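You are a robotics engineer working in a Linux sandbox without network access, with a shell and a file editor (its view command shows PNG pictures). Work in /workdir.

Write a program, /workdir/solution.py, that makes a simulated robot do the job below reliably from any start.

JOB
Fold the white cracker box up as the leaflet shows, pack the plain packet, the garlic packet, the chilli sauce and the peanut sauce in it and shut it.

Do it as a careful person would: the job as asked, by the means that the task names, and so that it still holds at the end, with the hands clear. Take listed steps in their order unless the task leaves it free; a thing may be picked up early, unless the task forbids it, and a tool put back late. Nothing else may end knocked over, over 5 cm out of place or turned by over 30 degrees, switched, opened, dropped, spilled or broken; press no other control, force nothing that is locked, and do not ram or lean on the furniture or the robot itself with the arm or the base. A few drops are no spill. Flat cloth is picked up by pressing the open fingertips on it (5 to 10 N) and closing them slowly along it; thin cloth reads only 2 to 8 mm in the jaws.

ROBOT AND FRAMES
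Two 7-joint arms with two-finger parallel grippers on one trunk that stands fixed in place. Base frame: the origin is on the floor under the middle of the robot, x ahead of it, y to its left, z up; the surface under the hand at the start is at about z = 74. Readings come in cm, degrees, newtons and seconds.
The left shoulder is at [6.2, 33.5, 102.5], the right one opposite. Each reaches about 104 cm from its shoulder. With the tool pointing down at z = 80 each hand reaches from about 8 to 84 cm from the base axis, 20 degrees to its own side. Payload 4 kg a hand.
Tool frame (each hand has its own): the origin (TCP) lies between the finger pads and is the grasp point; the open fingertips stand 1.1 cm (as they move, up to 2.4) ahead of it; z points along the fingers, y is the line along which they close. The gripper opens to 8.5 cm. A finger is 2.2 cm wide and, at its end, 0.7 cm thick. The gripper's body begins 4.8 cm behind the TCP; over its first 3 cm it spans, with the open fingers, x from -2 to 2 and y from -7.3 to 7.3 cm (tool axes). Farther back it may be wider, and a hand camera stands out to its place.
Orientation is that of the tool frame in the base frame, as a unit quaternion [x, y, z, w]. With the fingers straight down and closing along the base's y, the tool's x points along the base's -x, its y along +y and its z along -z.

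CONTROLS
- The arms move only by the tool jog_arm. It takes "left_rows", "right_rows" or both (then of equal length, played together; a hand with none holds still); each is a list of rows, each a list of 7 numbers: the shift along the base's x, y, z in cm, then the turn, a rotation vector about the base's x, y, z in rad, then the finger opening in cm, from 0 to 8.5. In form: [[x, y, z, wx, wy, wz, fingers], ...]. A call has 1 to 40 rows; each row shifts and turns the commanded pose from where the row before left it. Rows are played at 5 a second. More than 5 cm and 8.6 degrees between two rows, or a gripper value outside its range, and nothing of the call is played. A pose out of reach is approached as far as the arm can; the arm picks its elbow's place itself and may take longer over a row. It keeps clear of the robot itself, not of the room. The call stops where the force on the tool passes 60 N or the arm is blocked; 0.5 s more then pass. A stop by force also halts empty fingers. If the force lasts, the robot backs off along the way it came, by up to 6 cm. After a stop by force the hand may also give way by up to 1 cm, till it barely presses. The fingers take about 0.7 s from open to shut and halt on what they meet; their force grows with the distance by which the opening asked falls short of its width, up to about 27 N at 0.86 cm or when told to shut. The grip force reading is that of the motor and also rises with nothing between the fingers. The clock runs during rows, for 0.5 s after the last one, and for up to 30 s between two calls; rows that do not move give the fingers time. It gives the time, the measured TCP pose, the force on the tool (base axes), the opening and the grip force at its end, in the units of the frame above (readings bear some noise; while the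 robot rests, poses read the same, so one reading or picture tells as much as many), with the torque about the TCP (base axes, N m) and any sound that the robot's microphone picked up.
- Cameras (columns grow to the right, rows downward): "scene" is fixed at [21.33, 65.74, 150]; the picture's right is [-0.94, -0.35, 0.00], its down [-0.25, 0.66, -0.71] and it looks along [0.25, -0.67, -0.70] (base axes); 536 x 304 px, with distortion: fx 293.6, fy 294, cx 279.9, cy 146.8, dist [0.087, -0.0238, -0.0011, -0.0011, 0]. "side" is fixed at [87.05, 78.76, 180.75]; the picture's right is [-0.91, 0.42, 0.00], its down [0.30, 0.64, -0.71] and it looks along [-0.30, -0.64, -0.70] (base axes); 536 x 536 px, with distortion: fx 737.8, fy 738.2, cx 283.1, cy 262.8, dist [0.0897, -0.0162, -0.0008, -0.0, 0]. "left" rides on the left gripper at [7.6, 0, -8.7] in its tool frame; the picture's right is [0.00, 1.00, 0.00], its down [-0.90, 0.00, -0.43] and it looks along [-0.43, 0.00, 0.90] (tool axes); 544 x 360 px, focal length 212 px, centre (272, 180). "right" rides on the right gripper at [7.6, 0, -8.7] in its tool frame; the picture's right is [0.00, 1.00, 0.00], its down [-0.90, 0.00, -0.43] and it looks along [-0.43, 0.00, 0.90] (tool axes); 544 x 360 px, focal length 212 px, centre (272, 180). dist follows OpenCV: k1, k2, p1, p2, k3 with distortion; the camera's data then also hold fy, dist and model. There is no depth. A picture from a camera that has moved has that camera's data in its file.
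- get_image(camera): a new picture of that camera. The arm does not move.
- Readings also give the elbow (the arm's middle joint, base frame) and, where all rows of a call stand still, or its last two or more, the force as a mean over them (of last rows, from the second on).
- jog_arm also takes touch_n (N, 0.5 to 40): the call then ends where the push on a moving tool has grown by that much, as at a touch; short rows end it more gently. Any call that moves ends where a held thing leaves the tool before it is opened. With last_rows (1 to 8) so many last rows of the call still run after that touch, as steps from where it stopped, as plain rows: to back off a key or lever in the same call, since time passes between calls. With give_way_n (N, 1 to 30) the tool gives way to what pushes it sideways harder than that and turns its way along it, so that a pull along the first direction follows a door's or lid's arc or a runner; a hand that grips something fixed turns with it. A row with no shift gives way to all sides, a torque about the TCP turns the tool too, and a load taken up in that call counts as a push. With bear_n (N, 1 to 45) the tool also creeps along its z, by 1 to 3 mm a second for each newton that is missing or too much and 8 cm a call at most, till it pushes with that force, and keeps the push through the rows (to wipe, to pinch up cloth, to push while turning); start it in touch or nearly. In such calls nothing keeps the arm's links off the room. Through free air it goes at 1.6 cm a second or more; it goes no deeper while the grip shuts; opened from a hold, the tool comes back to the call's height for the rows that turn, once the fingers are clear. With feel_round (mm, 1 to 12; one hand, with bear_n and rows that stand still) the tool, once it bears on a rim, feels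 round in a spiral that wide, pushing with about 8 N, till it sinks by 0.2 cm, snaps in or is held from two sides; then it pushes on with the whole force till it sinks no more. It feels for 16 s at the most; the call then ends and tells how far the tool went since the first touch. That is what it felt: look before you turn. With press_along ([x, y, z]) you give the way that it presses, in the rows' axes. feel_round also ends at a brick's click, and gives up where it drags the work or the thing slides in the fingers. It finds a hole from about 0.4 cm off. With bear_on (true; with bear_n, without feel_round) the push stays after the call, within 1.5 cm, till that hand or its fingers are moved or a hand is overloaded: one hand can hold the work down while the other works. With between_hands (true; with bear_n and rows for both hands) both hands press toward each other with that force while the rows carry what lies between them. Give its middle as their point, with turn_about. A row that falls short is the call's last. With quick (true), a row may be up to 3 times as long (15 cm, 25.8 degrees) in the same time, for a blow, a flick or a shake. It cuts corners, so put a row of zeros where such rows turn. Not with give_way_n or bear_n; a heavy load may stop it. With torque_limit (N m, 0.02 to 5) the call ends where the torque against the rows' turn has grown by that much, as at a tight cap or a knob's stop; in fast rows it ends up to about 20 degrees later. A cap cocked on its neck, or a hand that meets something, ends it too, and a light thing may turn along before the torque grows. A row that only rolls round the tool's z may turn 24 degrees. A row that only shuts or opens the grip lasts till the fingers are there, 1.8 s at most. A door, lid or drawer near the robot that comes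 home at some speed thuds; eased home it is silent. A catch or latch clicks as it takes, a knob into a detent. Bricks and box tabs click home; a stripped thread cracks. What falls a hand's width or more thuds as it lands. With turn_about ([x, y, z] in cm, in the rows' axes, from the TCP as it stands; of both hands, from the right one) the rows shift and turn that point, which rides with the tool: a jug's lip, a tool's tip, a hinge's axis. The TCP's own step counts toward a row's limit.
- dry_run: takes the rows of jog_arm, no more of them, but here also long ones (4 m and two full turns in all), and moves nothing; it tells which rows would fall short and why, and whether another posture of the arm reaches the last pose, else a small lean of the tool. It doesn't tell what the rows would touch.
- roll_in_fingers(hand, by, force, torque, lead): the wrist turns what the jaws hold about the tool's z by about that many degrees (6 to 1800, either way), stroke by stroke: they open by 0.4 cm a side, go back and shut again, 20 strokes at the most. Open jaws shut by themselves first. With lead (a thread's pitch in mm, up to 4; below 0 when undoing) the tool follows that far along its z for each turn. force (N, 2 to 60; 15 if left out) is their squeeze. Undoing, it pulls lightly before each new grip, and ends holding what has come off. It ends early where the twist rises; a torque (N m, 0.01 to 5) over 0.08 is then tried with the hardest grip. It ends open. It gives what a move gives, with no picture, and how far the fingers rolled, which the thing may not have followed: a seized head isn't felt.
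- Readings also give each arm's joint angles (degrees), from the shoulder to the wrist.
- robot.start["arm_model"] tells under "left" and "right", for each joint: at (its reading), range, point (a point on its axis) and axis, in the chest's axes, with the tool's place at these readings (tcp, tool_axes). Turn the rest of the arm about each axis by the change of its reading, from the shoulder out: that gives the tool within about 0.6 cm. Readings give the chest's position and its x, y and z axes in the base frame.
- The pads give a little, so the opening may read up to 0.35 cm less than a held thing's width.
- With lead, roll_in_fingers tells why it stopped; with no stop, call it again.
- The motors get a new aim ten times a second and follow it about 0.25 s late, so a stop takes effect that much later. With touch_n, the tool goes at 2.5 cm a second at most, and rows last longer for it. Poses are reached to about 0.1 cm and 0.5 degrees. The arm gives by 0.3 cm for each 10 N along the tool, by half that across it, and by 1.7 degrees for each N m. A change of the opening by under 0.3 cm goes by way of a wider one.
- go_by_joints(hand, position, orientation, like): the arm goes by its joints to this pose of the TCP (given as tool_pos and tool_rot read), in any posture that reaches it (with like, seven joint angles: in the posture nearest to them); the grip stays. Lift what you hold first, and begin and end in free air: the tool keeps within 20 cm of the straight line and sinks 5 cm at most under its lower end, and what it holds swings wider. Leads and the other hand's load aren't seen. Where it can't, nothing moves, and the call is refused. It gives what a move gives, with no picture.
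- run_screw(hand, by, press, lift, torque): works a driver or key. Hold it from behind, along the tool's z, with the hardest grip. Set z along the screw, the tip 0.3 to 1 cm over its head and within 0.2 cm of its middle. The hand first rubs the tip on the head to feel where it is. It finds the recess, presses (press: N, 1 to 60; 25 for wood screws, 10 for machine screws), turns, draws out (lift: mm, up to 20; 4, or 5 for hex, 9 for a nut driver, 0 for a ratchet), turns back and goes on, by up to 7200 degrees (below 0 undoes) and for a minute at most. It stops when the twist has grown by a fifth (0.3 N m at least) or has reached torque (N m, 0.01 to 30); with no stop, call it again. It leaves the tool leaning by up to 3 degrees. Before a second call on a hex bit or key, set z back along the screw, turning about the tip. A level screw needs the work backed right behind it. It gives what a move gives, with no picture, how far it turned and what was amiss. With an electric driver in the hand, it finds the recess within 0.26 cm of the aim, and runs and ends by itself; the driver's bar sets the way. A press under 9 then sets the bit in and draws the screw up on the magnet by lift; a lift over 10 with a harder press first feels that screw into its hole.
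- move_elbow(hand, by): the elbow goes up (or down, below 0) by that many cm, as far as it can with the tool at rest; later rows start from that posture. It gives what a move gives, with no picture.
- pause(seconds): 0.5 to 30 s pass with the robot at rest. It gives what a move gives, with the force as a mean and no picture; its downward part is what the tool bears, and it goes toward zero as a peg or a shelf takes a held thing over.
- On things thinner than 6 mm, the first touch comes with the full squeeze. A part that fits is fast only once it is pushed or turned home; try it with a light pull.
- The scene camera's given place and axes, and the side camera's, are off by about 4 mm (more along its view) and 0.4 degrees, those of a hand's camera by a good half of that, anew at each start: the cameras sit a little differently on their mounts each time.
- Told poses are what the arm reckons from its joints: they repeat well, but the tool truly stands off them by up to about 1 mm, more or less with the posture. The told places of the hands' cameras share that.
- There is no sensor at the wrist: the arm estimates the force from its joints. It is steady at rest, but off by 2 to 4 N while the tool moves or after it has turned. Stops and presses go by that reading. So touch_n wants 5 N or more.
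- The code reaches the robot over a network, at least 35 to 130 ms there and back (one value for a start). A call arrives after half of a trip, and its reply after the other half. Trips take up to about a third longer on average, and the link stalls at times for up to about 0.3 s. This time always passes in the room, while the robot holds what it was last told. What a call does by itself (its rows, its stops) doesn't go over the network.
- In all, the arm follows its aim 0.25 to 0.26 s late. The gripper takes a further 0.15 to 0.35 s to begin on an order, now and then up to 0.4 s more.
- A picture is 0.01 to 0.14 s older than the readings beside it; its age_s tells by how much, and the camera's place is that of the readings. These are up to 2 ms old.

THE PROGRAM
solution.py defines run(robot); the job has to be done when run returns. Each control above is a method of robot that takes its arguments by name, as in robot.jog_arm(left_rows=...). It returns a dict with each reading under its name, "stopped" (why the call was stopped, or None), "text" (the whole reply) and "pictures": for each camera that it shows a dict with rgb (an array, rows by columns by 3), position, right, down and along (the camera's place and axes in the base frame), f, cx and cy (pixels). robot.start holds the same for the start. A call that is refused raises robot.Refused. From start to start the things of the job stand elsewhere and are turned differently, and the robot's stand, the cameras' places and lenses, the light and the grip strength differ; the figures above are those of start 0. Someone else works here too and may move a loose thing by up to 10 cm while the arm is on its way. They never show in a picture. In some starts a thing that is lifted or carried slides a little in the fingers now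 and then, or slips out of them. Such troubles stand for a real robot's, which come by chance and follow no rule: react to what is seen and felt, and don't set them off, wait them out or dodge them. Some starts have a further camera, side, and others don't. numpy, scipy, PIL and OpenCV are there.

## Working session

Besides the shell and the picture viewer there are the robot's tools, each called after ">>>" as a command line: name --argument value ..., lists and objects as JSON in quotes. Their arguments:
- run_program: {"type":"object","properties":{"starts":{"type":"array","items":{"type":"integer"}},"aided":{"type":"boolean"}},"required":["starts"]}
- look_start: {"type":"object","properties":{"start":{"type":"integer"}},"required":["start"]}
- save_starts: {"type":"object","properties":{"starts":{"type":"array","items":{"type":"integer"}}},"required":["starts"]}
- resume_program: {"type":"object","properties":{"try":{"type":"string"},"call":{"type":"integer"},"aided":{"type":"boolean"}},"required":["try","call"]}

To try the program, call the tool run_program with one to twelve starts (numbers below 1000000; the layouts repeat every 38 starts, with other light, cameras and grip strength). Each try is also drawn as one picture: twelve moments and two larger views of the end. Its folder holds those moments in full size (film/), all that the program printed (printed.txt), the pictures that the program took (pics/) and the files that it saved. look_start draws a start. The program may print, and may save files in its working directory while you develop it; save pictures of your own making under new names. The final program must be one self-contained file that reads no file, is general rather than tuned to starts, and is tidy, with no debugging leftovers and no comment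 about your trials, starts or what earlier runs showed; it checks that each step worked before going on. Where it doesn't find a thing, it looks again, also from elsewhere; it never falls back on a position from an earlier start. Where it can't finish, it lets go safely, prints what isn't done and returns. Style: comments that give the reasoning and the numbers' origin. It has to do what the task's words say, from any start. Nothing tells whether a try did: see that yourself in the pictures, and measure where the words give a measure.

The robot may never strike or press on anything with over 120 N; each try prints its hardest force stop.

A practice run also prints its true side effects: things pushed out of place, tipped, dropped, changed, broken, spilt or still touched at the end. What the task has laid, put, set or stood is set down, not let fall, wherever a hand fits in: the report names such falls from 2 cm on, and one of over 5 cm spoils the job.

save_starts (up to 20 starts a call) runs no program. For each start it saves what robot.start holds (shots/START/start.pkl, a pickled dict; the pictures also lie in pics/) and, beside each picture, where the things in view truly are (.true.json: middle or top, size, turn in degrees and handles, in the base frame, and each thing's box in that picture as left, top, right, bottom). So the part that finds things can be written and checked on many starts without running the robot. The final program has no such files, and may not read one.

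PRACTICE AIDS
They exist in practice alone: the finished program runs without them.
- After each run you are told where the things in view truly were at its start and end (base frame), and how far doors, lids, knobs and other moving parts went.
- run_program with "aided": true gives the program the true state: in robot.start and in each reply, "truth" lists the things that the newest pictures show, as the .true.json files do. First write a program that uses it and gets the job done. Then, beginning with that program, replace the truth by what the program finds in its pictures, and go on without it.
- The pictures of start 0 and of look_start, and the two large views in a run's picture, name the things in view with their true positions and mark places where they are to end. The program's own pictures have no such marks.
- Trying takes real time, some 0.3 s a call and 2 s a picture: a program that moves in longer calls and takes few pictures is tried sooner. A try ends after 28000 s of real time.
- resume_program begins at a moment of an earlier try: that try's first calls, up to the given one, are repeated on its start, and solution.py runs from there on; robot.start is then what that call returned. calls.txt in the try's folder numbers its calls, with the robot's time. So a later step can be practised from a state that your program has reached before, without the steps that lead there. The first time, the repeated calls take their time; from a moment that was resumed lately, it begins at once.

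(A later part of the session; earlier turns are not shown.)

```bash
cd /workdir; cat src/30_arms.py src/40_bench.py
```

```text
# ---------------------------------------------------------------------------------------
# Moving.
# ---------------------------------------------------------------------------------------

FINGER_HALF = 1.1       # half the width of a finger, along the tool's x
FINGER_BACK = 0.75      # thickness of a fingertip, along the tool's y
WRIST_LENGTH = 31.0     # from the wrist's centre to the TCP
LINK_RADIUS = 7.0


def tips_ahead(opening):
    """How far the fingertips stand ahead of the TCP: they swing on links 5.7 long."""
    return 2.4 + 5.715 * (np.sqrt(1 - (opening / 11.43 - 0.103) ** 2) - 0.9947)


class Pose:
    def __init__(self, position, rot, opening=0.0):
        self.position, self.rot, self.opening = np.asarray(position, float), rot, opening

    def moved(self, by=(0, 0, 0), opening=None):
        return Pose(self.position + by, self.rot, self.opening if opening is None else opening)


class Chain:
    """Kinematics of one arm; joint angles in radians."""

    def __init__(self, start, hand):
        model, chest = start['arm_model'][hand], np.array(start['chest position'])
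        axes = np.array(start['chest axes'])
        self.zero, self.limit = np.radians(model['at']), np.radians(model['range'])
        self.points = np.array(model['point']) @ axes + chest
        self.axes = np.array([unit(a) for a in model['axis']]) @ axes
        self.tcp = np.array(model['tcp']) @ axes + chest
        self.tool = Rot.from_matrix((np.array(model['tool_axes']) @ axes).T).as_matrix()
        self.shoulder = self.points[1]

    def forward(self, q):
        rot, shift, points, axes = np.eye(3), np.zeros(3), [], []
        steps = Rot.from_rotvec(self.axes * (q - self.zero)[:, None]).as_matrix()
        for point, axis, step in zip(self.points, self.axes, steps):
            points.append(rot @ point + shift)
            axes.append(rot @ axis)
            rot, shift = rot @ step, shift + rot @ (point - step @ point)
        return rot @ self.tcp + shift, rot @ self.tool, np.array(points), np.array(axes)

    def solve(self, pose, swivel):
        """Joint angles for a pose, elbow up, with the upper arm turned by `swivel`; or None."""
        goal = pose.rot.as_matrix()
        wrist = pose.position - WRIST_LENGTH * goal[:, 2] - self.shoulder
        heading = np.arctan2(wrist[1], wrist[0]) * self.axes[0, 2]
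        q = vec(heading, 0.5, 0, 1.4, 0, 1.2, 0)
        _, rot, _, axes = self.forward(q)
        q[6] = np.arctan2(np.cross(rot[:, 0], goal[:, 0]) @ axes[6], rot[:, 0] @ goal[:, 0])
        q = self.approach(q, pose, swivel)
        return None if q is None or np.sin(q[5]) < 0 else wrap(q, 2 * np.pi)

    def approach(self, q, pose, swivel=None):
        """Go to a pose by the least joint motion, as the robot does with rows; or None."""
        goal, count = pose.rot.as_matrix(), 6 if swivel is None else 7
        for _ in range(40):
            tcp, rot, points, axes = self.forward(q)
            miss = np.r_[(pose.position - tcp) / 30, Rot.from_matrix(goal @ rot.T).as_rotvec(),
                         (swivel or 0.0) - q[2]][:count]
            if np.abs(miss).max() < 2e-3:
                return q
            jacobian = np.vstack([np.cross(axes, tcp - points).T / 30, axes.T, np.eye(7)[2]])[:count]
            step = jacobian.T @ np.linalg.solve(jacobian @ jacobian.T + 1e-4 * np.eye(count), miss)
            q = q + step * min(1, 0.3 / np.abs(step).max())
        return None

    def body(self, q):
        """Points along the upper arm, the forearm and the wrist."""
        tcp, rot, points, _ = self.forward(q)
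        knots = [points[1], points[3], points[5], tcp - 14 * rot[:, 2]]
        return np.concatenate([np.linspace(a, b, 8)[1:] for a, b in zip(knots, knots[1:])])

    def stretch(self, pose):
        return np.linalg.norm(pose.position - pose.rot.apply(UP) * WRIST_LENGTH - self.shoulder)


class Arms:
    """The robot, with the commanded poses that its relative rows add up to."""

    def __init__(self, robot):
        self.robot, self.state = robot, dict(robot.start)
        self.chain = {hand: Chain(robot.start, hand) for hand in HANDS}
        self.aim = {hand: self.pose(hand) for hand in HANDS}
        self.mount = {hand: np.zeros(6) for hand in HANDS}
        self.wall = None    # a frame whose x runs along the wall at the table's right end
        self.heard = ''
        self.carrying = False

    def pose(self, hand):
        return Pose(self.state[hand + '_tool_pos'], Rot.from_quat(self.state[hand + '_tool_rot']),
                    float(np.clip(self.state[hand + '_opening'], 0, 8.5)))

    def force(self, hand):
        return np.array(self.state[hand + '_wrist_force'], float)

    def holds(self, hand):
        return self.pose(hand).opening > self.aim[hand].opening + 0.15

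    def joints(self, hand):
        return np.radians(self.state[hand + '_joint angles'])

    def call(self, name, **arguments):
        try:
            reply = getattr(self.robot, name)(**arguments)
        except self.robot.Refused as refusal:
            raise Trouble(f'{name} was refused: {refusal}') from None
        self.state.update(reply)
        self.heard += ''.join(line for line in reply['text'].splitlines()
                              if line.startswith('heard'))
        return reply

    def view(self, camera):
        return self.as_view(camera, self.call('get_image', camera=camera)['pictures'][camera])

    def as_view(self, camera, picture):
        if camera in HANDS:
            return View(camera, picture, self.pose(camera).opening, self.mount[camera])
        return View(camera, picture)

    def wait(self, seconds):
        self.call('pause', seconds=seconds)

    def sync(self, hand):
        self.aim[hand] = self.pose(hand).moved(opening=self.aim[hand].opening)

    def jog(self, hand, *path, step=3.5, swing=8.0, still=0, **options):
        """Follow a path of poses; a stop that was not asked for raises Trouble."""
        other = OTHER[hand]
        rows, ends, last, kept = [], [], self.aim[hand], self.aim[other]
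        for pose in path:
            shift, spin = pose.position - last.position, (pose.rot * last.rot.inv()).as_rotvec()
            count = int(max(np.linalg.norm(shift) / step, np.degrees(np.linalg.norm(spin)) / swing)
                        - 1e-6) + 1
            for opening in np.linspace(last.opening, pose.opening, count + 1)[1:]:
                rows.append([*map(float, np.r_[shift, spin] / count), float(opening)])
            ends.append(len(rows))
            last = pose
        rows += [[0.0] * 6 + [float(last.opening)]] * (still + (not rows))
        for first in range(0, len(rows), 40):
            stopped = self.call('jog_arm', **{hand + '_rows': rows[first:first + 40]},
                                **options)['stopped']
            if stopped:
                break
        self.aim[hand] = last
        # A stop sets the commanded poses of both hands to the measured ones.
        for synced in HANDS if stopped else [hand] * bool(options):
            self.sync(synced)
        lost = re.search(r'row (\d+).*left the tool', stopped or '')
        if lost and not self.carrying:
            # Card that slides out of a pinch is no loss: lean on the box again and go on.
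            self.jog(other, kept, step=0.4)
            rest = [pose for pose, end in zip(path, ends) if end >= first + int(lost[1])]
            return self.jog(hand, *rest, step=step, swing=swing, still=still, **options)
        if lost or (stopped and 'touch_n' not in options):
            raise Trouble(f'a move of the {hand} hand ended early: {stopped}')
        return stopped

    def press(self, hand, force, direction, *path, still=0, **options):
        self.jog(hand, *path, still=still, bear_n=force,
                 press_along=[float(d) for d in direction], **options)

    def leave(self, hand, by, **options):
        """Move out of a contact. The commanded pose lies up to 2 deeper than the measured one."""
        self.sync(hand)
        self.jog(hand, self.aim[hand].moved(by), **options)
        self.sync(hand)

    def posture(self, hand, goal, then=()):
        """(cost, joint angles) for a pose, best clear of limits, wall and the other arm.

        The poses `then`, to which rows will lead on from there, count as well.
        """
        chain, other = self.chain[hand], OTHER[hand]
        other_body = self.chain[other].body(self.joints(other))[5:]

        def cost(q):
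            room = np.degrees(np.minimum(q - chain.limit[:, 0], chain.limit[:, 1] - q))
            body = chain.body(q)
            apart = np.linalg.norm(body[:, None] - other_body, axis=2).min(1)
            total = ((np.clip(20 - room, 0, None) ** 2).sum() / 100 + 100 * (room.min() < 1)
                     + (np.clip(2 * LINK_RADIUS + 8 - apart, 0, None) ** 2).sum() / 100)
            if self.wall:
                gap = self.wall.local(body)[:, 1].min()
                total += max(0, LINK_RADIUS + 9 - gap) ** 2 / 10
            return total
        best, least = None, np.inf
        for swivel in np.radians(np.arange(-60, 61, 12)):
            q = chain.solve(goal, swivel)
            if q is None or cost(q) >= 100:
                continue
            total = abs(swivel) + 0.5 * abs(swivel - self.joints(hand)[2]) + cost(q)
            for later in (chain.approach(q, pose) for pose in then):
                total += 20 if later is None else cost(later)
            if total < least:
                best, least = q, total
        return least, best

    def travel(self, hand, goal, then=()):
        """Rise and go through free air to a pose, by the joints if the posture has to change."""
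        rise = min(goal.position[2], TABLE_Z + 22) - self.aim[hand].position[2]
        if rise > 4:
            self.jog(hand, self.aim[hand].moved(UP * rise))
        _, q = self.posture(hand, goal, then)
        if q is None:
            raise Trouble(f'the {hand} hand cannot reach its place')
        change = np.abs(q - self.joints(hand))
        if change[2] > 0.22 or change.max() > 0.9:
            try:
                stopped = self.call('go_by_joints', hand=hand, position=goal.position.tolist(),
                                    orientation=goal.rot.as_quat().tolist(),
                                    like=np.degrees(q).tolist())['stopped']
            except Trouble:
                stopped = None      # refused: nothing has moved, and rows may still get there
            self.sync(hand)
            if stopped:
                raise Trouble(f'a move of the {hand} hand ended early: {stopped}')
        for _ in range(2):
            self.jog(hand, goal)
            if np.linalg.norm(self.pose(hand).position - goal.position) < 1:
                return
            self.sync(hand)
        raise Trouble(f'the {hand} hand fell short of its place')


# ---------------------------------------------------------------------------------------
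# Working on the box.
# ---------------------------------------------------------------------------------------

EASY_STRETCH = 68.0     # from the shoulder to the wrist's centre, of the 73 that an arm has
MOST_GIVE = 3.1         # an arm that is held some 3.5 off its aim counts as blocked
STIFFNESS = vec(14, 14, 20)     # N per cm by which the arm gives, as measured against the table


def upright(camera):
    return tool(DOWN, camera)


class Bench:
    """The arms and what is known of the box, with the moves that all steps share.

    As a rule the right hand works at the box's front and packs, and the left one works at the
    lid. A `remote` box lies so far to the left that the right hand can only just hold it down.
    Then the left hand does all the rest, and turns the box to have the work on its own side.
    """

    def __init__(self, robot):
        self.arms, self.table = Arms(robot), Table()
        self.frame, self.angles = None, {}
        self.springy = set()    # creases whose angles are measured anew at every look
        self.remote = False
        self.fore, self.aft, self.packer = 'right', 'left', 'right'
        self.holding = None
        self.attempt = 0        # how often the present step has failed
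        self.goods = {}         # name: (x, y, heading) where it was last seen on the table

    def at(self, point, rot, opening=0.0, offset=(0, 0, 0), frame=None):
        """The pose that puts the fingertips, plus an offset in tool axes, at a point."""
        frame = frame or self.frame
        rot = frame.rot * rot
        return Pose(frame.world(point) - rot.apply(offset + UP * tips_ahead(opening)), rot, opening)

    def side(self, hand):
        """The sign of y on which a hand stays."""
        return 1 if hand == self.aft else -1

    def leaning(self, hand, angle, point=None):
        """The hand leans back to its own side, camera first, and so leaves room for the other.
        To reach a far point it leans more, and towards its shoulder."""
        chain, own = self.arms.chain[hand], EY * self.side(hand)
        home = unit(self.frame.local(chain.shoulder) * (1, 1, 0))
        for share in np.linspace(0, 1, 6):
            c, s = cs(angle + 8 * share)
            rot = tool(-s * unit(own + share * (home - own)) - c * UP, own)
            if point is None or chain.stretch(self.at(point, rot)) < EASY_STRETCH + 1:
                break
        return rot

    def tip(self, hand):
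        pose = self.arms.pose(hand)
        return self.frame.local(pose.position + pose.rot.apply(UP * tips_ahead(pose.opening)))

    def press(self, hand, force, direction, *path, **options):
        self.arms.press(hand, force, self.frame.rot.apply(direction), *path, **options)

    def leave(self, hand, by, **options):
        self.arms.leave(hand, self.frame.rot.apply(by), **options)

    def station(self, hand, point, rot, opening=0.0, then=(), frame=None):
        """Go to a place high over the table, or as near to it as the arm easily gets."""
        arms, goal = self.arms, self.at(point, rot, opening, frame=frame)
        other, side = OTHER[hand], self.side(hand)
        y = self.frame.local(goal.position)[1]
        in_the_way = side * (y - self.tip(other)[1]) < 17 or (self.remote and other == 'right')
        if in_the_way and other != self.holding:
            self.park(other, 21 - side * y)
        inward = unit((arms.chain[hand].shoulder - goal.position) * (1, 1, 0))
        while arms.chain[hand].stretch(goal) > EASY_STRETCH:
            goal = goal.moved(inward)
        wrist = goal.position - goal.rot.apply(UP) * WRIST_LENGTH
        goal = goal.moved(arms.wall.rot.apply(EY) * max(0, 19 - arms.wall.local(wrist)[1]))
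        arms.travel(hand, goal, then)

    def park(self, hand, aside=0.0):
        """Move a hand out of the way: to its own side of the box, or back from a remote one."""
        arms, side, aim = self.arms, self.side(hand), self.arms.aim[hand]
        camera = aim.rot.apply(EX)
        if self.remote and hand == 'right':
            x, y, _ = arms.chain[hand].shoulder + 50 * arms.wall.rot.apply(unit((1, 0.2, 0)))
            if np.linalg.norm(aim.position[:2] - (x, y)) > 8:
                arms.travel(hand, Pose((x, y, TABLE_Z + 24), upright(camera), aim.opening))
        else:
            self.station(hand, (-3, side * max(aside, 18 + 2 * side), 22),
                         upright(self.frame.rot.inv().apply(camera)), aim.opening)

    def fit(self, view):
        """Update the box's pose from a view; search for it if it is not where it was."""
        # A short reach keeps the fit off a neighbouring edge, a long one follows a small shift.
        frame, angles, matched, seen = max(
            (fit_box([view], self.frame, self.angles, self.springy, reaches=reaches)
             for reaches in ((12, 6, 3, 3), (4, 3, 3))), key=lambda fit: fit[2])
        if matched < 0.6 * seen:
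            start, _ = search_box(view, self.frame, self.angles, np.arange(-30, 31, 3.0), 13)
            other = fit_box([view], start, self.angles, self.springy, reaches=(16, 10, 6, 3, 3))
            if other[2] > matched + 10 and other[2] * seen > 1.2 * matched * other[3]:
                frame, angles, matched, seen = other
        good = matched >= max(30, 0.35 * seen)
        if good:
            self.frame, self.angles = frame, angles
        return good

    def look(self, hand, *creases):
        """Find the box, from elsewhere if need be, and measure the creases just worked on."""
        home = self.arms.aim[hand]
        for shift in ((0, 0, 0), (-4, 4 * self.side(hand), 6), (-8, 0, 12)):
            if any(shift):
                self.arms.jog(hand, home.moved(self.frame.rot.apply(shift)))
            view = self.arms.view(hand)
            if self.fit(view):
                break
        else:
            raise Trouble('the box is not to be seen')
        for name in creases:
            self.angles[name] = crease_angle(view, self.frame, self.angles, self.table.wood(), name)
            self.springy.add(name)
        if creases:
            self.fit(view)
        return view

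    def survey(self):
        """Find the blank and the table, and set the hand cameras' mounts right."""
        arms = self.arms
        views = [arms.as_view(*item) for item in arms.robot.start['pictures'].items()]
        for _ in range(3):
            finds = [search_box(view, Frame(45, 0, 0), {}, np.arange(-90, 90, 3.0), 100)
                     for view in views]
            self.frame, score = max(finds, key=lambda found: found[1])
            if score > 0.45:
                break
            for hand in HANDS:
                arms.jog(hand, arms.aim[hand].moved((2, 5 * self.side(hand) + 3, 4)))
            views = [arms.view(camera) for camera in arms.robot.start['pictures']]
        else:
            raise Trouble('the blank is not to be seen')
        self.map_table(views)
        square = Frame(*self.frame.origin[:2], self.table.frame.yaw)
        self.remote = arms.chain['right'].stretch(self.at((0, 0, 0), upright(EX))) > 82
        if self.remote:
            self.packer = 'left'
        else:
            # The right hand starts close to the wall, where a change of posture would swing it.
            self.station('left', (-3, 22, 30), upright(-EX), 8.5, frame=square)
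            arms.jog('right', Pose((42, -20, TABLE_Z + 30), arms.aim['right'].rot, 8.5))
        # Seen with the camera on two different sides, a mount's error and the blank's pose
        # can be told apart.
        views = []
        from_afar = [self.leaning('right', 30, (0, 0, 0))]
        for hand, y, rots in (('left', 8, map(upright, (-EY, -EX))),
                              ('right', -3, from_afar if self.remote else map(upright, (-EY, EX)))):
            for rot in rots:
                self.station(hand, (-1, y, 29), rot, 8.5, frame=square)
                views.append(arms.view(hand))
            if hand == 'left':
                self.map_table(views)
                lid = self.table.frame.local(self.frame.world(EY * FLAP_Y))
                self.station(hand, (19, lid[1], 29), upright(-EX), 8.5, frame=self.table.frame)
                racks = arms.view(hand)
        if not self.fit(views[-1]):
            self.look('right')
        # Were the blank moved meanwhile, the earlier views would not show it at its place.
        same = [view for view in views + [racks]
                if np.abs(fit_box([view], self.frame, {})[0].pose - self.frame.pose).max() < 1.2]
        self.frame = fit_box(same, self.frame, {}, calibrate=True)[0]
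        self.table.add(racks, self.frame, over_racks=True)
        self.map_table(views[2:] + [arms.view('scene')])
        self.map_table(self.seek(PACKETS + CUPS))

    def map_table(self, views):
        for view in views:
            self.table.add(view, self.frame)
        self.table.find_borders(self.frame)
        self.arms.wall = self.table.frame

    def seek(self, names):
        """Look over the table's right part from one place after another till all are seen."""
        hand, views, missing = self.packer, [], set(names)
        # The camera looks 25 back at the fingers; with these leaning ahead it sees farther out.
        for x, y, lean in ((22, 22, 10), (38, 22, 24), (14, 22, 0), (34, 42, 24), (16, 50, 10)):
            self.station(hand, (x, y, 29), turn(-EY, lean) * upright(EX), 8.5,
                         frame=self.table.frame)
            views.append(self.arms.view(hand))
            found = find_goods(views[-1], self.table.colour[hand], self.arms.pose(hand).position, 34)
            self.goods.update((name, found[name]) for name in missing & set(found))
            missing -= set(found)
            if not missing:
                break
        return views

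    def hold(self, hand, x, y, against=(0, 0, 0)):
        """Pin the card with one fingertip and look with the other hand. Friction is about 0.3 on
        either face, so it takes 42 N, braced against the push, to bear the 21 N that lift an edge."""
        side = self.side(hand)
        for _ in range(3):
            rot = self.leaning(hand, 30, (x, y, 1))
            self.release()
            if np.linalg.norm(self.tip(hand) - (x, y, 3)) > 5:
                self.station(hand, (x - 1, y + 9 * side, 18), rot,
                             then=[self.at((x, y, 1), rot)])
                self.look(hand)
            self.pin(hand, 42 * DOWN + 9.5 * np.asarray(against),
                     self.at((x, y + 2 * side, 5.5), rot), self.at((x, y, 1.25), rot))
            self.look(OTHER[hand])
            if np.linalg.norm(self.tip(hand) - (x, y, 0.85)) < 2:
                return
        raise Trouble('the box does not stay under the holding finger')

    def pin(self, hand, push, *path):
        """Go down a path that ends 0.4 above the card, and lean on it by the arm's own spring.
        Unlike a regulated push, that also holds sideways."""
        arms, push = self.arms, self.frame.rot.apply(push)
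        arms.jog(hand, *path, still=2)
        self.holding, idle = hand, arms.force(hand)
        shift = 0.4 * DOWN + 0.6 * push / STIFFNESS
        for _ in range(5):
            arms.jog(hand, arms.aim[hand].moved(shift), step=0.4, still=2)
            borne = idle - arms.force(hand)
            # A stretched arm is so soft that it has to make do with a share of the force.
            spare = MOST_GIVE - np.linalg.norm(arms.pose(hand).position - arms.aim[hand].position)
            share = min(1, (borne[2] - spare * STIFFNESS[2]) / push[2])
            lack = share * push - borne
            shift = lack / STIFFNESS
            if np.linalg.norm(lack) < 2.5:
                break
        if abs(lack[2]) > 8 or share < 0.5:
            raise Trouble('the box could not be held down')

    def release(self):
        if self.holding:
            self.arms.jog(self.holding, self.arms.aim[self.holding].moved(UP * 5))
            self.holding = None

    def back_off(self):
        """After a mishap: set down what is carried, let go and lift both hands clear."""
        arms = self.arms
        for hand in sorted(HANDS, key=lambda hand: hand == self.holding):
            try:
                if hand == self.holding:
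                    self.release()
                arms.sync(hand)
                if hand == self.packer and arms.carrying and arms.holds(hand):
                    arms.jog(hand, arms.aim[hand].moved(DOWN * (self.tip(hand)[2] - 1)),
                             step=0.5, touch_n=6)
                arms.carrying = False
                if arms.holds(hand):
                    arms.jog(hand, arms.aim[hand].moved(
                        opening=min(8.5, arms.pose(hand).opening + 1.2)), still=3)
                rise = 16 - self.tip(hand)[2]
                if rise > 0:
                    back = arms.aim[hand].moved(arms.aim[hand].rot.apply(DOWN) * min(rise, 4))
                    arms.jog(hand, back, back.moved(UP * max(0, rise - 4)))
                arms.sync(hand)
            except Trouble:
                pass    # the other hand is still to be freed
        self.holding = None

    def best_place(self, spots, reaches, borne, heading, from_wall=0.0):
        """The pose for the box, at about a heading, that leaves room at the spots (x, y, room)
        where fingers will go, has the wrists' places (hand, x, y) neither too far from the
        shoulder nor too near, and keeps the points `borne` (x, y) on the table."""
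        room = self.table.room([outline(*item) for item in self.goods.items()])
        table = self.table.frame
        rim = self.frame.local(rim_points(card_faces(self.frame, self.angles))[0, ::3])
        spots, (hands, *targets) = np.array(spots, float), zip(*reaches)
        shoulders = np.array([self.arms.chain[hand].shoulder[:2] for hand in hands])
        shifts = np.stack(np.meshgrid(*[np.arange(-16, 16.1)] * 2), -1).reshape(-1, 1, 2)

        def places(points, yaw, share=1.0):
            rot = turn(UP, self.frame.yaw + share * (yaw - self.frame.yaw)).as_matrix()[:2, :2]
            return self.frame.origin[:2] + share * shifts + points[:, :2] @ rot.T

        def on_table(points):
            return (points - table.origin[:2]) @ table.rot.as_matrix()[:2, :2]

        def lack(have, want):
            return (np.clip(want - have, 0, None) ** 2).sum(1)
        best, least = None, np.inf
        for yaw in [self.frame.yaw, *(heading + np.arange(-20, 21, 4))]:
            support = on_table(places(np.array(borne), yaw))[..., 0]
            shares = np.linspace(0, 1, max(4, int(abs(yaw - self.frame.yaw) / 12)))[1:]
            reach = np.linalg.norm(places(np.array(targets).T, yaw) - shoulders, axis=2)
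            cost = (sum(lack(room(places(rim, yaw, share)).min(1)[:, None], 1.0) * 20
                        for share in shares)
                    + 2 * lack(room(places(spots, yaw)), spots[:, 2]) + 2 * lack(support, 1.5)
                    + lack(-reach, -64) / 15 + 5 * lack(-reach, -70)
                    + lack(reach, 33) / 10 + 5 * lack(reach, 28)
                    + lack(on_table(places(np.zeros((1, 2)), yaw))[..., 1], from_wall) / 10
                    + ((yaw - heading) / 10) ** 2 + np.linalg.norm(shifts[:, 0], axis=1) / 10)
            if yaw == self.frame.yaw:
                cost[len(cost) // 2] -= 1.5     # staying saves a grip
            if cost.min() < least:
                best = Frame(*(self.frame.origin[:2] + shifts[cost.argmin(), 0]), yaw)
                least = cost.min()
        return best

    def drag(self, hand, spot, camera, goal):
        """Slide the box to a pose by one of its walls, or as near to it as it comes."""
        arms, rot = self.arms, upright(camera)
        lookout = vec(spot[0] / 2, spot[1] / 2, 22)
        for _ in range(3):
            if (np.abs(goal.pose - self.frame.pose) < (1.5, 1.5, 3)).all():
                return
            self.release()
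            self.park(OTHER[hand])
            self.station(hand, lookout, rot, then=[self.at(spot, rot, frame=f)
                                                   for f in (self.frame, goal)])
            self.look(hand)
            arms.jog(hand, self.at(spot + UP * 6, rot, 3.5), self.at(spot, rot, 3.5))
            arms.jog(hand, self.at(spot, rot), still=3)
            way = [Frame(*pose) for pose in np.linspace(self.frame.pose, goal.pose, 6)[1:]]
            try:
                arms.jog(hand, *(self.at(spot + UP * 0.1, rot, frame=f) for f in way),
                         step=1.2, swing=3)
            except Trouble:
                pass    # the look below tells how far the box came
            self.frame = goal
            arms.jog(hand, arms.aim[hand].moved(opening=3.5), still=3)
            arms.jog(hand, arms.aim[hand].moved(UP * 7), self.at(lookout, rot))
            self.look(hand)
```

```bash
cd /workdir; cat src/50_fold.py
```

```text
# ---------------------------------------------------------------------------------------
# Folding, in the leaflet's order.
# ---------------------------------------------------------------------------------------

SPRING_BACK = 0.6   # a crease comes to rest at this share of the angle it was held at for 5 s
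BENT_BACK = -42.0   # rest angle of an ear that met the floor while its side was folded over
NEAR_EDGE = (-9.6, -8), (-9.6, 8), (-8, 26)     # of the box's floor and lid


class Folder(Bench):
    """Whatever is to stand up is first folded far over, and then left to spring back."""

    def lift_edge(self, hand, crease, outward, length, rot, force):
        """Raise a flat panel: a fingertip pushes on its edge, so that it stands up like a strut."""
        arms, start = self.arms, crease + outward * (length + FINGER_HALF + 0.7)
        arms.jog(hand, self.at(start + UP * 9, rot), self.at(start + UP * 0.6, rot))
        arms.jog(hand, self.at(start - UP * 0.05, rot), step=0.4)
        self.press(hand, force + self.attempt, -outward, still=5)
        foot = self.tip(hand) - outward * length
        arc = [foot + length * (outward * c + UP * s)
               for c, s in map(cs, range(3, 43, 3))]
        self.press(hand, force + self.attempt, -outward, *(self.at(point, rot) for point in arc))
        self.leave(hand, outward * 4.2 + UP)

    def fold_over(self, crease, outward, length, rot, to, radius, force):
        """Go under a raised panel, push it over and keep it there, by a force if one is given."""
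        arms = self.arms

        def against_edge(angle):
            c, s = cs(angle)
            return (crease + outward * (length * c + CARD / 2 * s + FINGER_HALF)
                    + UP * np.interp(angle, (40, 88), (0.6, radius)))

        def on_back(angle):
            c, s = cs(angle)
            return (crease + outward * (radius * c + CARD / 2 * s + FINGER_HALF)
                    + UP * (radius * s + CARD / 2 * (1 - c)))
        first = against_edge(0) + outward * 0.4
        path = [first + UP * min(8, self.tip('left')[2] - first[2]), first,
                *map(against_edge, np.arange(25, 91, 9)), *map(on_back, np.linspace(100, to, 8))]
        arms.jog('left', *(self.at(point, rot) for point in path))
        if force:
            c, s = cs(to)
            self.press('left', force, UP * c - outward * s, still=28)
        else:
            arms.wait(6)
        self.leave('left', UP * 2.5 + outward * 0.6)
        arms.jog('left', self.at(self.tip('left') + UP * 2 + outward * 1.5, rot),
                 self.at(crease + outward * 2 + UP * 7, rot))

    def stand_up(self, name, hold_at, lift_y, fold_y, length, lift, to, radius, force):
        """Fold a side, a wing or the flap. The right hand holds, the left one folds."""
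        crease, outward = PANELS[name][1:3]
        rot = upright(-np.abs(outward))
        lift_at, fold_at = crease + EY * lift_y, crease + EY * fold_y
        lookout = vec(lift_at[0] / 4, max(hold_at[1] + 8, lift_at[1] - 3), 20)
        self.release()
        self.station('left', lookout, rot, then=[self.at(lift_at + outward * 7, rot),
                                                 self.at(fold_at - outward * 3, rot)])
        self.hold('right', *hold_at, outward)
        if self.attempt:
            self.look('left', name)
        if self.angles.get(name, 0) < 25:
            self.lift_edge('left', lift_at, outward, length, rot, lift)
        self.fold_over(fold_at, outward, length, rot, to, radius, force)
        ears = [other for other in PANELS if PANELS[other][0] == name]
        expected = {name: SPRING_BACK * to, **dict.fromkeys(ears, BENT_BACK)}
        self.angles.update(expected)
        self.station('left', lookout, rot)
        self.look('left', name)
        if self.angles[name] < 0.72 * expected[name]:
            self.angles.update(dict.fromkeys(ears, 0.0))
            raise Trouble('the panel does not stand up')

    def fold_side(self, first):
        """Whichever side can be folded where the blank lies comes first."""
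        s = FAR if first == self.remote else NEAR
        x = -7 if first and self.remote else 0
        self.stand_up(('side', s), hold_at=(x, -2), lift_y=0, fold_y=4, length=SIDE_LEN, lift=21,
                      to=160, radius=3.8, force=25)

    def fold_wing(self, s):
        self.stand_up(('wing', s), hold_at=(0, 15), lift_y=19, fold_y=24.5, length=WING_LEN, lift=21,
                      to=167, radius=3.2, force=12)
        # Seen from above, a change of this angle looks just like a shift of the box.
        self.angles['wing', s] = SPRING_BACK * 167
        self.springy.remove(('wing', s))

    def fold_flap(self):
        """The flap must rest a little short of square: its spring is what keeps the lid shut."""
        self.stand_up('flap', hold_at=(0, 14.5), lift_y=0, fold_y=0, length=FLAP_LEN, lift=23,
                      to=146, radius=3.2, force=None)

    def turn_remote(self, by, spots, reaches, borne):
        """Turn a remote box, by its far side, to a heading off that of the right arm."""
        x, y, _ = self.frame.origin - self.arms.chain['right'].shoulder
        goal = self.best_place(spots, reaches + [('left', SIDE_X, 3)], borne,
                               np.degrees(np.arctan2(y, x)) + by)
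        self.drag('left', vec(SIDE_X, 3, 2), -EY, goal)

    def place_for_walls(self):
        """The first side is the handle to bring the other one and the ears within easy reach."""
        if self.remote:
            spots = [(-16.5, 0, 3), (-16.5, 4, 3), (-16.3, 10, 2.2), (16.3, 10, 2.2)]
            reaches = [('left', x, y) for x, y, _ in spots] + [('right', -3, -19)]
            return self.turn_remote(-65, spots, reaches, [(-15, 0), (-9.6, -8), (9.6, -8)])
        spots = [(16.5, 0, 3), (16.5, 4, 3), (0, -20.5, 2.5), (21, -10, 1.5)]
        spots += [(s * 16.3, y, 2.2) for s in (NEAR, FAR) for y in (-10, 10)]
        reaches = [('left', 17, 0), ('left', 16.5, 10), ('left', -16.5, 10), ('left', 0, 19),
                   ('right', 16.5, -10), ('right', -16.5, -10), ('right', 0, -27)]
        goal = self.best_place(spots, reaches, NEAR_EDGE, self.table.frame.yaw, from_wall=51)
        self.drag('left', vec(-SIDE_X, 3, 2), -EY, goal)

    def place_for_front(self):
        """A remote box is turned with its lid to the right arm, and the hands change parts."""
        if self.remote:
            spots = [(-16.3, -10, 2.2), (16.3, -10, 2.2), (0, -20.5, 2.5), (0, -27, 0)]
            reaches = [('left', x, y) for x, y, _ in spots] + [('right', 0, 20)]
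            self.turn_remote(75, spots, reaches, [(-9.6, 8), (9.6, 8)])
            self.fore, self.aft = 'left', 'right'

    def place_for_lid(self):
        """The box slides into the room that its front has left, away from the racks."""
        spots = [(s * 15.5, y, 3) for s in (NEAR, FAR) for y in (19, 24.5)]
        spots += [(x, 39, 3) for x in (-7, 0, 7)] + [(0, -11, 2)]
        spots += [(s * 9, y, 3.5) for s in (NEAR, FAR) for y in (-8, 0)]
        reaches = [('left', 16, 19), ('left', -16, 21), ('left', -9, 34)]
        self.fore, self.aft = 'right', 'left'
        if self.remote:
            return self.turn_remote(-70, spots, reaches + [('right', -7, -4)], [(0, -8.2)])
        goal = self.best_place(spots, reaches + [('right', 6, 4)], NEAR_EDGE, self.table.frame.yaw,
                               from_wall=44)
        self.drag('right', vec(0, -7.8, 2), EX, goal)

    def fold_ear(self, end, s):
        """Sweep an ear round its upright crease, 3.6 from it and low, where the side is stiff.

        The front ears go only so far that they still lie against the front wall afterwards.
        """
        name = end + ' ear', s
        hand, to = (self.aft, 155) if end == 'back' else (self.fore, 145)
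        arms, outward, endward = self.arms, EX * s, EY * self.side(hand)
        rot = upright(-EX * self.side(hand))
        crease = outward * SIDE_X + endward * EAR_Y
        lookout = endward * (9 - self.attempt) + outward * (3 + self.attempt) + UP * 20

        def on_back(angle):
            # The ear's tip passes over a slot in the floor: there the finger rises and, by
            # friction, takes it up.
            c, s = cs(angle)
            along, inner = endward * c - outward * s, -endward * s - outward * c
            return (crease + 3.6 * along - inner * (CARD / 2 + np.abs(inner) @ (FINGER_HALF, 0.9, 0))
                    + UP * np.interp(angle, (50, 112, 140), (1.0, 2.8, 1.3)))
        if s == NEAR or self.attempt:
            self.release()
            self.station(hand, lookout, rot,
                         then=[self.at(endward * 10 + EX * x, rot) for x in (-16, 16)])
            self.hold(OTHER[hand], 0, -3 * self.side(hand))
        # Folding the side over has bent the ear outwards, so the finger starts far out.
        first, last = crease + outward * 6.6 + endward * 2.2 + UP, on_back(to)
        arms.jog(hand, self.at(first + UP * 7.8, rot), self.at(first, rot))
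        # A free ear pushes back with 2 to 5 N.
        if arms.jog(hand, *(self.at(on_back(angle), rot) for angle in np.linspace(-30, to, 12)),
                    touch_n=16):
            self.angles[name] = 45.0
            raise Trouble('the ear has caught on something')
        arms.wait(4.5)
        arms.jog(hand, self.at(last - outward * 1.5 + UP, rot),
                 self.at(last - outward * 2 + UP * 7.5, rot))
        self.angles[name] = SPRING_BACK * to
        self.station(hand, lookout, rot)
        if (ear_angle(self.look(hand), self.frame, self.angles, name) or 0) < 65:
            raise Trouble('the ear is not in')

    def lift_front(self, rot):
        """Lift the front by its edge, so that the outer one of its two top creases gives.

        That crease has to give first, or the inner wall would later come down on the ears. It
        bears only a little more than the inner one, and only while the push is light and flat:
        so the finger takes hold with 17 N, and its path lets that sink to 10 as the edge rises.
        """
        arms, inward = self.arms, self.frame.rot.apply(EY)
        start = EY * (TABS_Y - FINGER_HALF - 0.7)
        arms.jog(self.fore, self.at(start + UP * 9, rot), self.at(start + UP * 0.6, rot))
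        # The tip presses on the table: unless it is as low as the card's lower face, it rides off.
        arms.jog(self.fore, self.at(start - UP * 0.25, rot), step=0.4, still=2)
        idle, shift = arms.force(self.fore), 1.3
        for _ in range(3):
            arms.jog(self.fore, arms.aim[self.fore].moved(inward * shift), step=0.4, still=2)
            lack = 17 + (arms.force(self.fore) - idle) @ inward
            shift = min(lack / STIFFNESS[1], 1.0)
            if abs(lack) < 1.5:
                break
        foot = arms.aim[self.fore]
        path = (0, 1.2), (0.1, 2.2), (0.22, 3.2), (0.5, 4.2), (1.2, 4.9), (2, 5.2)
        arms.jog(self.fore, *(foot.moved(inward * y + UP * z) for y, z in path), step=0.35, still=5)

    def raise_front(self):
        """With the edge still on it, the finger slides under the front and takes it upright."""
        rot = upright(EY)

        def under(y, z, lean):
            return self.at((0, y, z), turn(EX, lean) * rot, offset=EX * FINGER_HALF)
        self.station(self.fore, (0, -12, 20), upright(EX))
        self.hold(self.aft, 0, 3, -EY)
        self.station(self.fore, (0, -14, 18), rot, then=[under(-19, 1, 0), under(-15, 1, 20)])
        self.lift_front(rot)
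        path = [under(-14.9, 4.2, 8), under(-14.4, 3.7, 18)]
        for angle in (38, 46, 54, 62, 70, 80, 90, 98):
            (c, s), radius = cs(angle), np.interp(angle, (40, 60), (7.2, 7.8))
            path.append(under(FRONT_Y - radius * c, CARD / 2 + radius * s,
                              np.interp(angle, (40, 90), (20, 0))))
        self.arms.jog(self.fore, *path, under(-12, 8.5, 0), under(-16, 10, 0))
        self.angles.update(front=38, top=20)
        self.station(self.fore, (0, -19, 19), upright(EX),
                     then=[self.finger(-17, 5), self.finger(-4, 5, 32), self.finger(-5, 1)])
        self.look(self.fore, 'front')
        if self.angles['front'] < 22:
            self.angles['top'] = 0
            raise Trouble('the front wall did not come up')

    def finger(self, y, z, lean=0.0, opening=0.0, back=0.0, x=0.0):
        """The hand across the front wall, with the inner finger's pad or back at a point."""
        return self.at((x, y, z), turn(EX, lean) * upright(EX), opening, -EY * (opening / 2 + back))

    def tip_front(self):
        """Push the front upright and on, till the inner wall lies level under the fingertips."""
        finger = self.finger
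        arc = [(FRONT_Y - 7.8 * c, CARD / 2 + 7.8 * s)
               for c, s in map(cs, (45, 55, 65, 75, 85, 95, 102))]
        self.arms.jog(self.fore, *(finger(y, z, back=FINGER_BACK) for y, z in (
            (-19, 11), (-17, 5.6), *arc, (-5.5, 7.6), (-4.5, 7.0), (-3.8, 6.3), (-3.5, 5.7))))
        # The inner finger stays on the inner wall. The other one has to be out beyond the front
        # wall, however late the gripper is, before the hand leans and takes it down.
        self.arms.jog(self.fore, *(finger(-4.2, 5.8, 0, opening) for opening in np.arange(1, 12) / 2),
                      still=3)
        self.arms.jog(self.fore, finger(-4.2, 5.7, 8, 5.6), finger(-4.1, 5.6, 16, 5.6),
                      finger(-4, 5.4, 24, 5.4))

    def catch_front(self):
        """A front that has sprung back is bent like a hook: the open hand goes round it."""
        def behind_wall(y, z, lean):
            return self.finger(*(vec(y, z) + 8.5 * vec(*cs(lean))), lean, 8.5)
        self.arms.jog(self.fore, behind_wall(-12.8, 11, 10), still=4)
        self.arms.jog(self.fore, behind_wall(-12.8, 2.2, 10), behind_wall(-8.5, 2.6, 10),
                      behind_wall(-8.3, 3.4, 30), step=1.0)
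        self.arms.jog(self.fore, self.finger(-3.6, 6.3, 32, 5.6), step=0.4, still=3)

    def roll_front(self):
        """Tip the inner wall down over the ears, between both pads."""
        def pinching(angle):
            (c, s), radius = cs(angle), np.interp(angle, (40, 90), (3.3, 2.9))
            inner = vec(-7.3 + radius * c + CARD / 2 * s, 4.9 - radius * s + CARD / 2 * c)
            span = inner - (-8.0, min(2.3, inner[1]))
            return self.finger(*inner, np.degrees(np.arctan2(span[1], span[0])), np.hypot(*span))
        self.arms.jog(self.fore, self.finger(-4, 5.1, 32, 5.1), still=1)
        for angles in ((8, 16, 24), (32, 40, 48), (56, 64, 72)):
            self.arms.jog(self.fore, *map(pinching, angles))

    def seat_front(self, x):
        """Only a pinch close to the floor brings the tabs over their slots; a push sinks them."""
        arms, finger, rot = self.arms, self.finger, upright(EX)
        # The call does not end at the wide point. To make up a small lack, the gripper would swing
        # 1.3 wider there, and the inner wall could spring up between the pads like a strut.
        arms.jog(self.fore, *(finger(-5, z, 0, 3.3, x=x) for z in (1.8, 1.2, 0.7, 0.6, 0.55)),
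                 finger(-6.2, 0.55, 0, 2.1, x=x), still=2)
        # The tabs scrape over the floor till the creases have crept; a pull upwards eases them.
        for y, z in zip([-7.7] * 5 + [-8, -8.3, -8.3], [0.5, 0.5, 0.6, 0.75] + [0.9] * 4):
            if 3.8 * CARD < arms.pose(self.fore).opening < 3.4:
                arms.jog(self.fore, finger(y, z, x=x), still=6)
        layers = arms.pose(self.fore).opening / CARD
        arms.jog(self.fore, arms.aim[self.fore].moved(opening=min(layers * CARD + 2.2, 8.5)), still=3)
        arms.jog(self.fore, arms.aim[self.fore].moved(UP * 8.5))
        if layers < 2:
            self.angles.update(top=20, inner=0)
            raise Trouble('the fingers missed the inner wall')
        if layers > 5:
            raise Trouble('the inner wall has jammed')
        arms.jog(self.fore, self.at((x, -7.7, 8), rot), self.at((x, -7.7, 5.8), rot), still=3)
        self.press(self.fore, 30, DOWN, still=10)
        self.leave(self.fore, UP * 4)

    def lock_front(self):
        """Roll the front wall over the ears till both its tabs have clicked into the floor."""
        arms = self.arms
        if self.attempt:
            self.station(self.fore, (0, -19, 19), upright(EX))
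            self.hold(self.aft, 0, 3)
        else:
            arms.heard = ''
        if 'click' not in arms.heard:
            if self.angles.get('inner'):
                self.catch_front()
            else:
                self.tip_front()
            self.angles.update(front=50, top=56, inner=45)  # should it spring back
            self.roll_front()
            self.seat_front(0)
        if 'click' in arms.heard:
            self.angles.update(front=90.0, top=90.0, inner=90.0)
        for x in (-TAB_X, TAB_X):
            if arms.heard.count('click') == 1:
                arms.jog(self.fore, self.finger(-4.5, 8, 0, 5, x=x), self.finger(-4.5, 3, 0, 5, x=x))
                self.seat_front(x)
        if arms.heard.count('click') < 2:
            raise Trouble('the tabs did not click into their slots')
        locked = ['front', 'top', 'inner'] + [(name, s) for s in (NEAR, FAR)
                                              for name in ('side', 'front ear')]
        self.angles.update(dict.fromkeys(locked, 90.0))
        self.springy -= set(locked)
        self.release()

    def raise_lid(self):
        """Bring the back wall up, with the lid, by the near wing; the front wall is held down."""
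        arms, rot = self.arms, self.leaning('right', 28)

        def grip(angle, opening):
            # The pads keep the wing's inward lean. The wrist cannot follow the whole swing, so
            # the wing turns a little between them.
            along = turn(EX, angle) * turn(EY, 9) * turn(EX, -0.3 * angle - 24) * upright(-EY)
            return self.at((-8.75, *lid_point(angle, 0, 7.5, 2.9)), along, opening, DOWN)
        self.release()
        self.station('left', (-4, 24, 18), turn(EX, -24) * upright(-EY),
                     then=[grip(0, 0), grip(70, 0)])
        self.station('right', (2, -12, 18), rot)
        self.look('right')
        self.pin('right', 30 * DOWN, self.at((3, -7.9, WALL_TOP + 0.4), rot, offset=EX * FINGER_HALF))
        self.look('left')
        first = self.angles.get('back', 0)
        arms.jog('left', grip(first, 2.5).moved(UP * 6), grip(first, 2.5))
        arms.jog('left', grip(first, 0), still=3)
        arms.jog('left', *(grip(angle, 0) for angle in np.linspace(first, 70, 13)[1:]))
        arms.wait(5)
        arms.jog('left', grip(70, 2.5), still=3)
        arms.jog('left', arms.aim['left'].moved(arms.aim['left'].rot.apply(DOWN) * 5 + UP * 3))
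        self.angles['back'] = 24     # where the wall, with the lid on it, comes to rest
        self.release()
        self.station('left', (-2, 16, 28), upright(-EY))
        self.look('left', 'back')
        if self.angles['back'] < 15:
            raise Trouble('the back wall did not come up')

    def shut(self):
        """The left fingers push the lid up from behind and then down from above."""
        arms, rot, guide = self.arms, self.leaning('left', 25), self.leaning('right', 8)
        back = self.angles['back']

        def pushing(angle):
            return self.at((0, *lid_point(angle, 0, 12.5, -CARD / 2)), rot,
                           offset=-EX * FINGER_HALF)

        def closing(angle):
            return self.at((0, *lid_point(90, angle, 10, -CARD / 2)), rot,
                           offset=EX * np.interp(angle, (60, 70), (-FINGER_HALF, FINGER_HALF)))
        self.station('left', (-2, 27, 26), rot, then=[pushing(30), closing(90)])
        self.station('right', (0, -10, 22), guide)
        self.look('right')
        # The finger that holds the front wall down stands a little proud of its inner face, so
        # that the flap slides down it into the box.
        self.pin('right', 25 * DOWN,
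                 self.at((0, -7.15, WALL_TOP + 0.65), guide, offset=-EX * FINGER_HALF))
        end = vec(0, *lid_point(back - 5, 0, FLAP_Y - LID_Y))
        arms.jog('left', self.at(end + (0, 3, 6), rot), self.at(end + (0, 2.5, -1.5), rot),
                 *map(pushing, np.linspace(back - 10, 90, 9)))
        for angles in ((8, 16, 24, 32, 40, 48, 56), (60, 64, 68, 72, 76, 80)):
            arms.jog('left', *map(closing, angles))
        self.holding = None
        self.leave('right', UP * 2.5 - EY * 0.5)
        self.leave('right', UP * 3 - EY * 6)
        arms.jog('left', *map(closing, (83, 86, 88, 90, 92)))
        self.press('left', 20, DOWN, still=5)
        arms.wait(8)
        # Only the flap's friction holds the lid: let go at once, it would fly up by some degrees.
        self.leave('left', UP * 3.4, step=0.2)
        self.angles.update(back=88, lid=92)
        self.springy -= {'back', 'flap'}
        self.park('left')
        # Only from the side does a gaping lid stand out against the table.
        self.station('right', (-13, -4, 18), upright(-EY))
        arms.wait(5)
        self.look('right', 'lid')
        if self.angles['lid'] < 85:
            raise Trouble('the lid has sprung open')
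```

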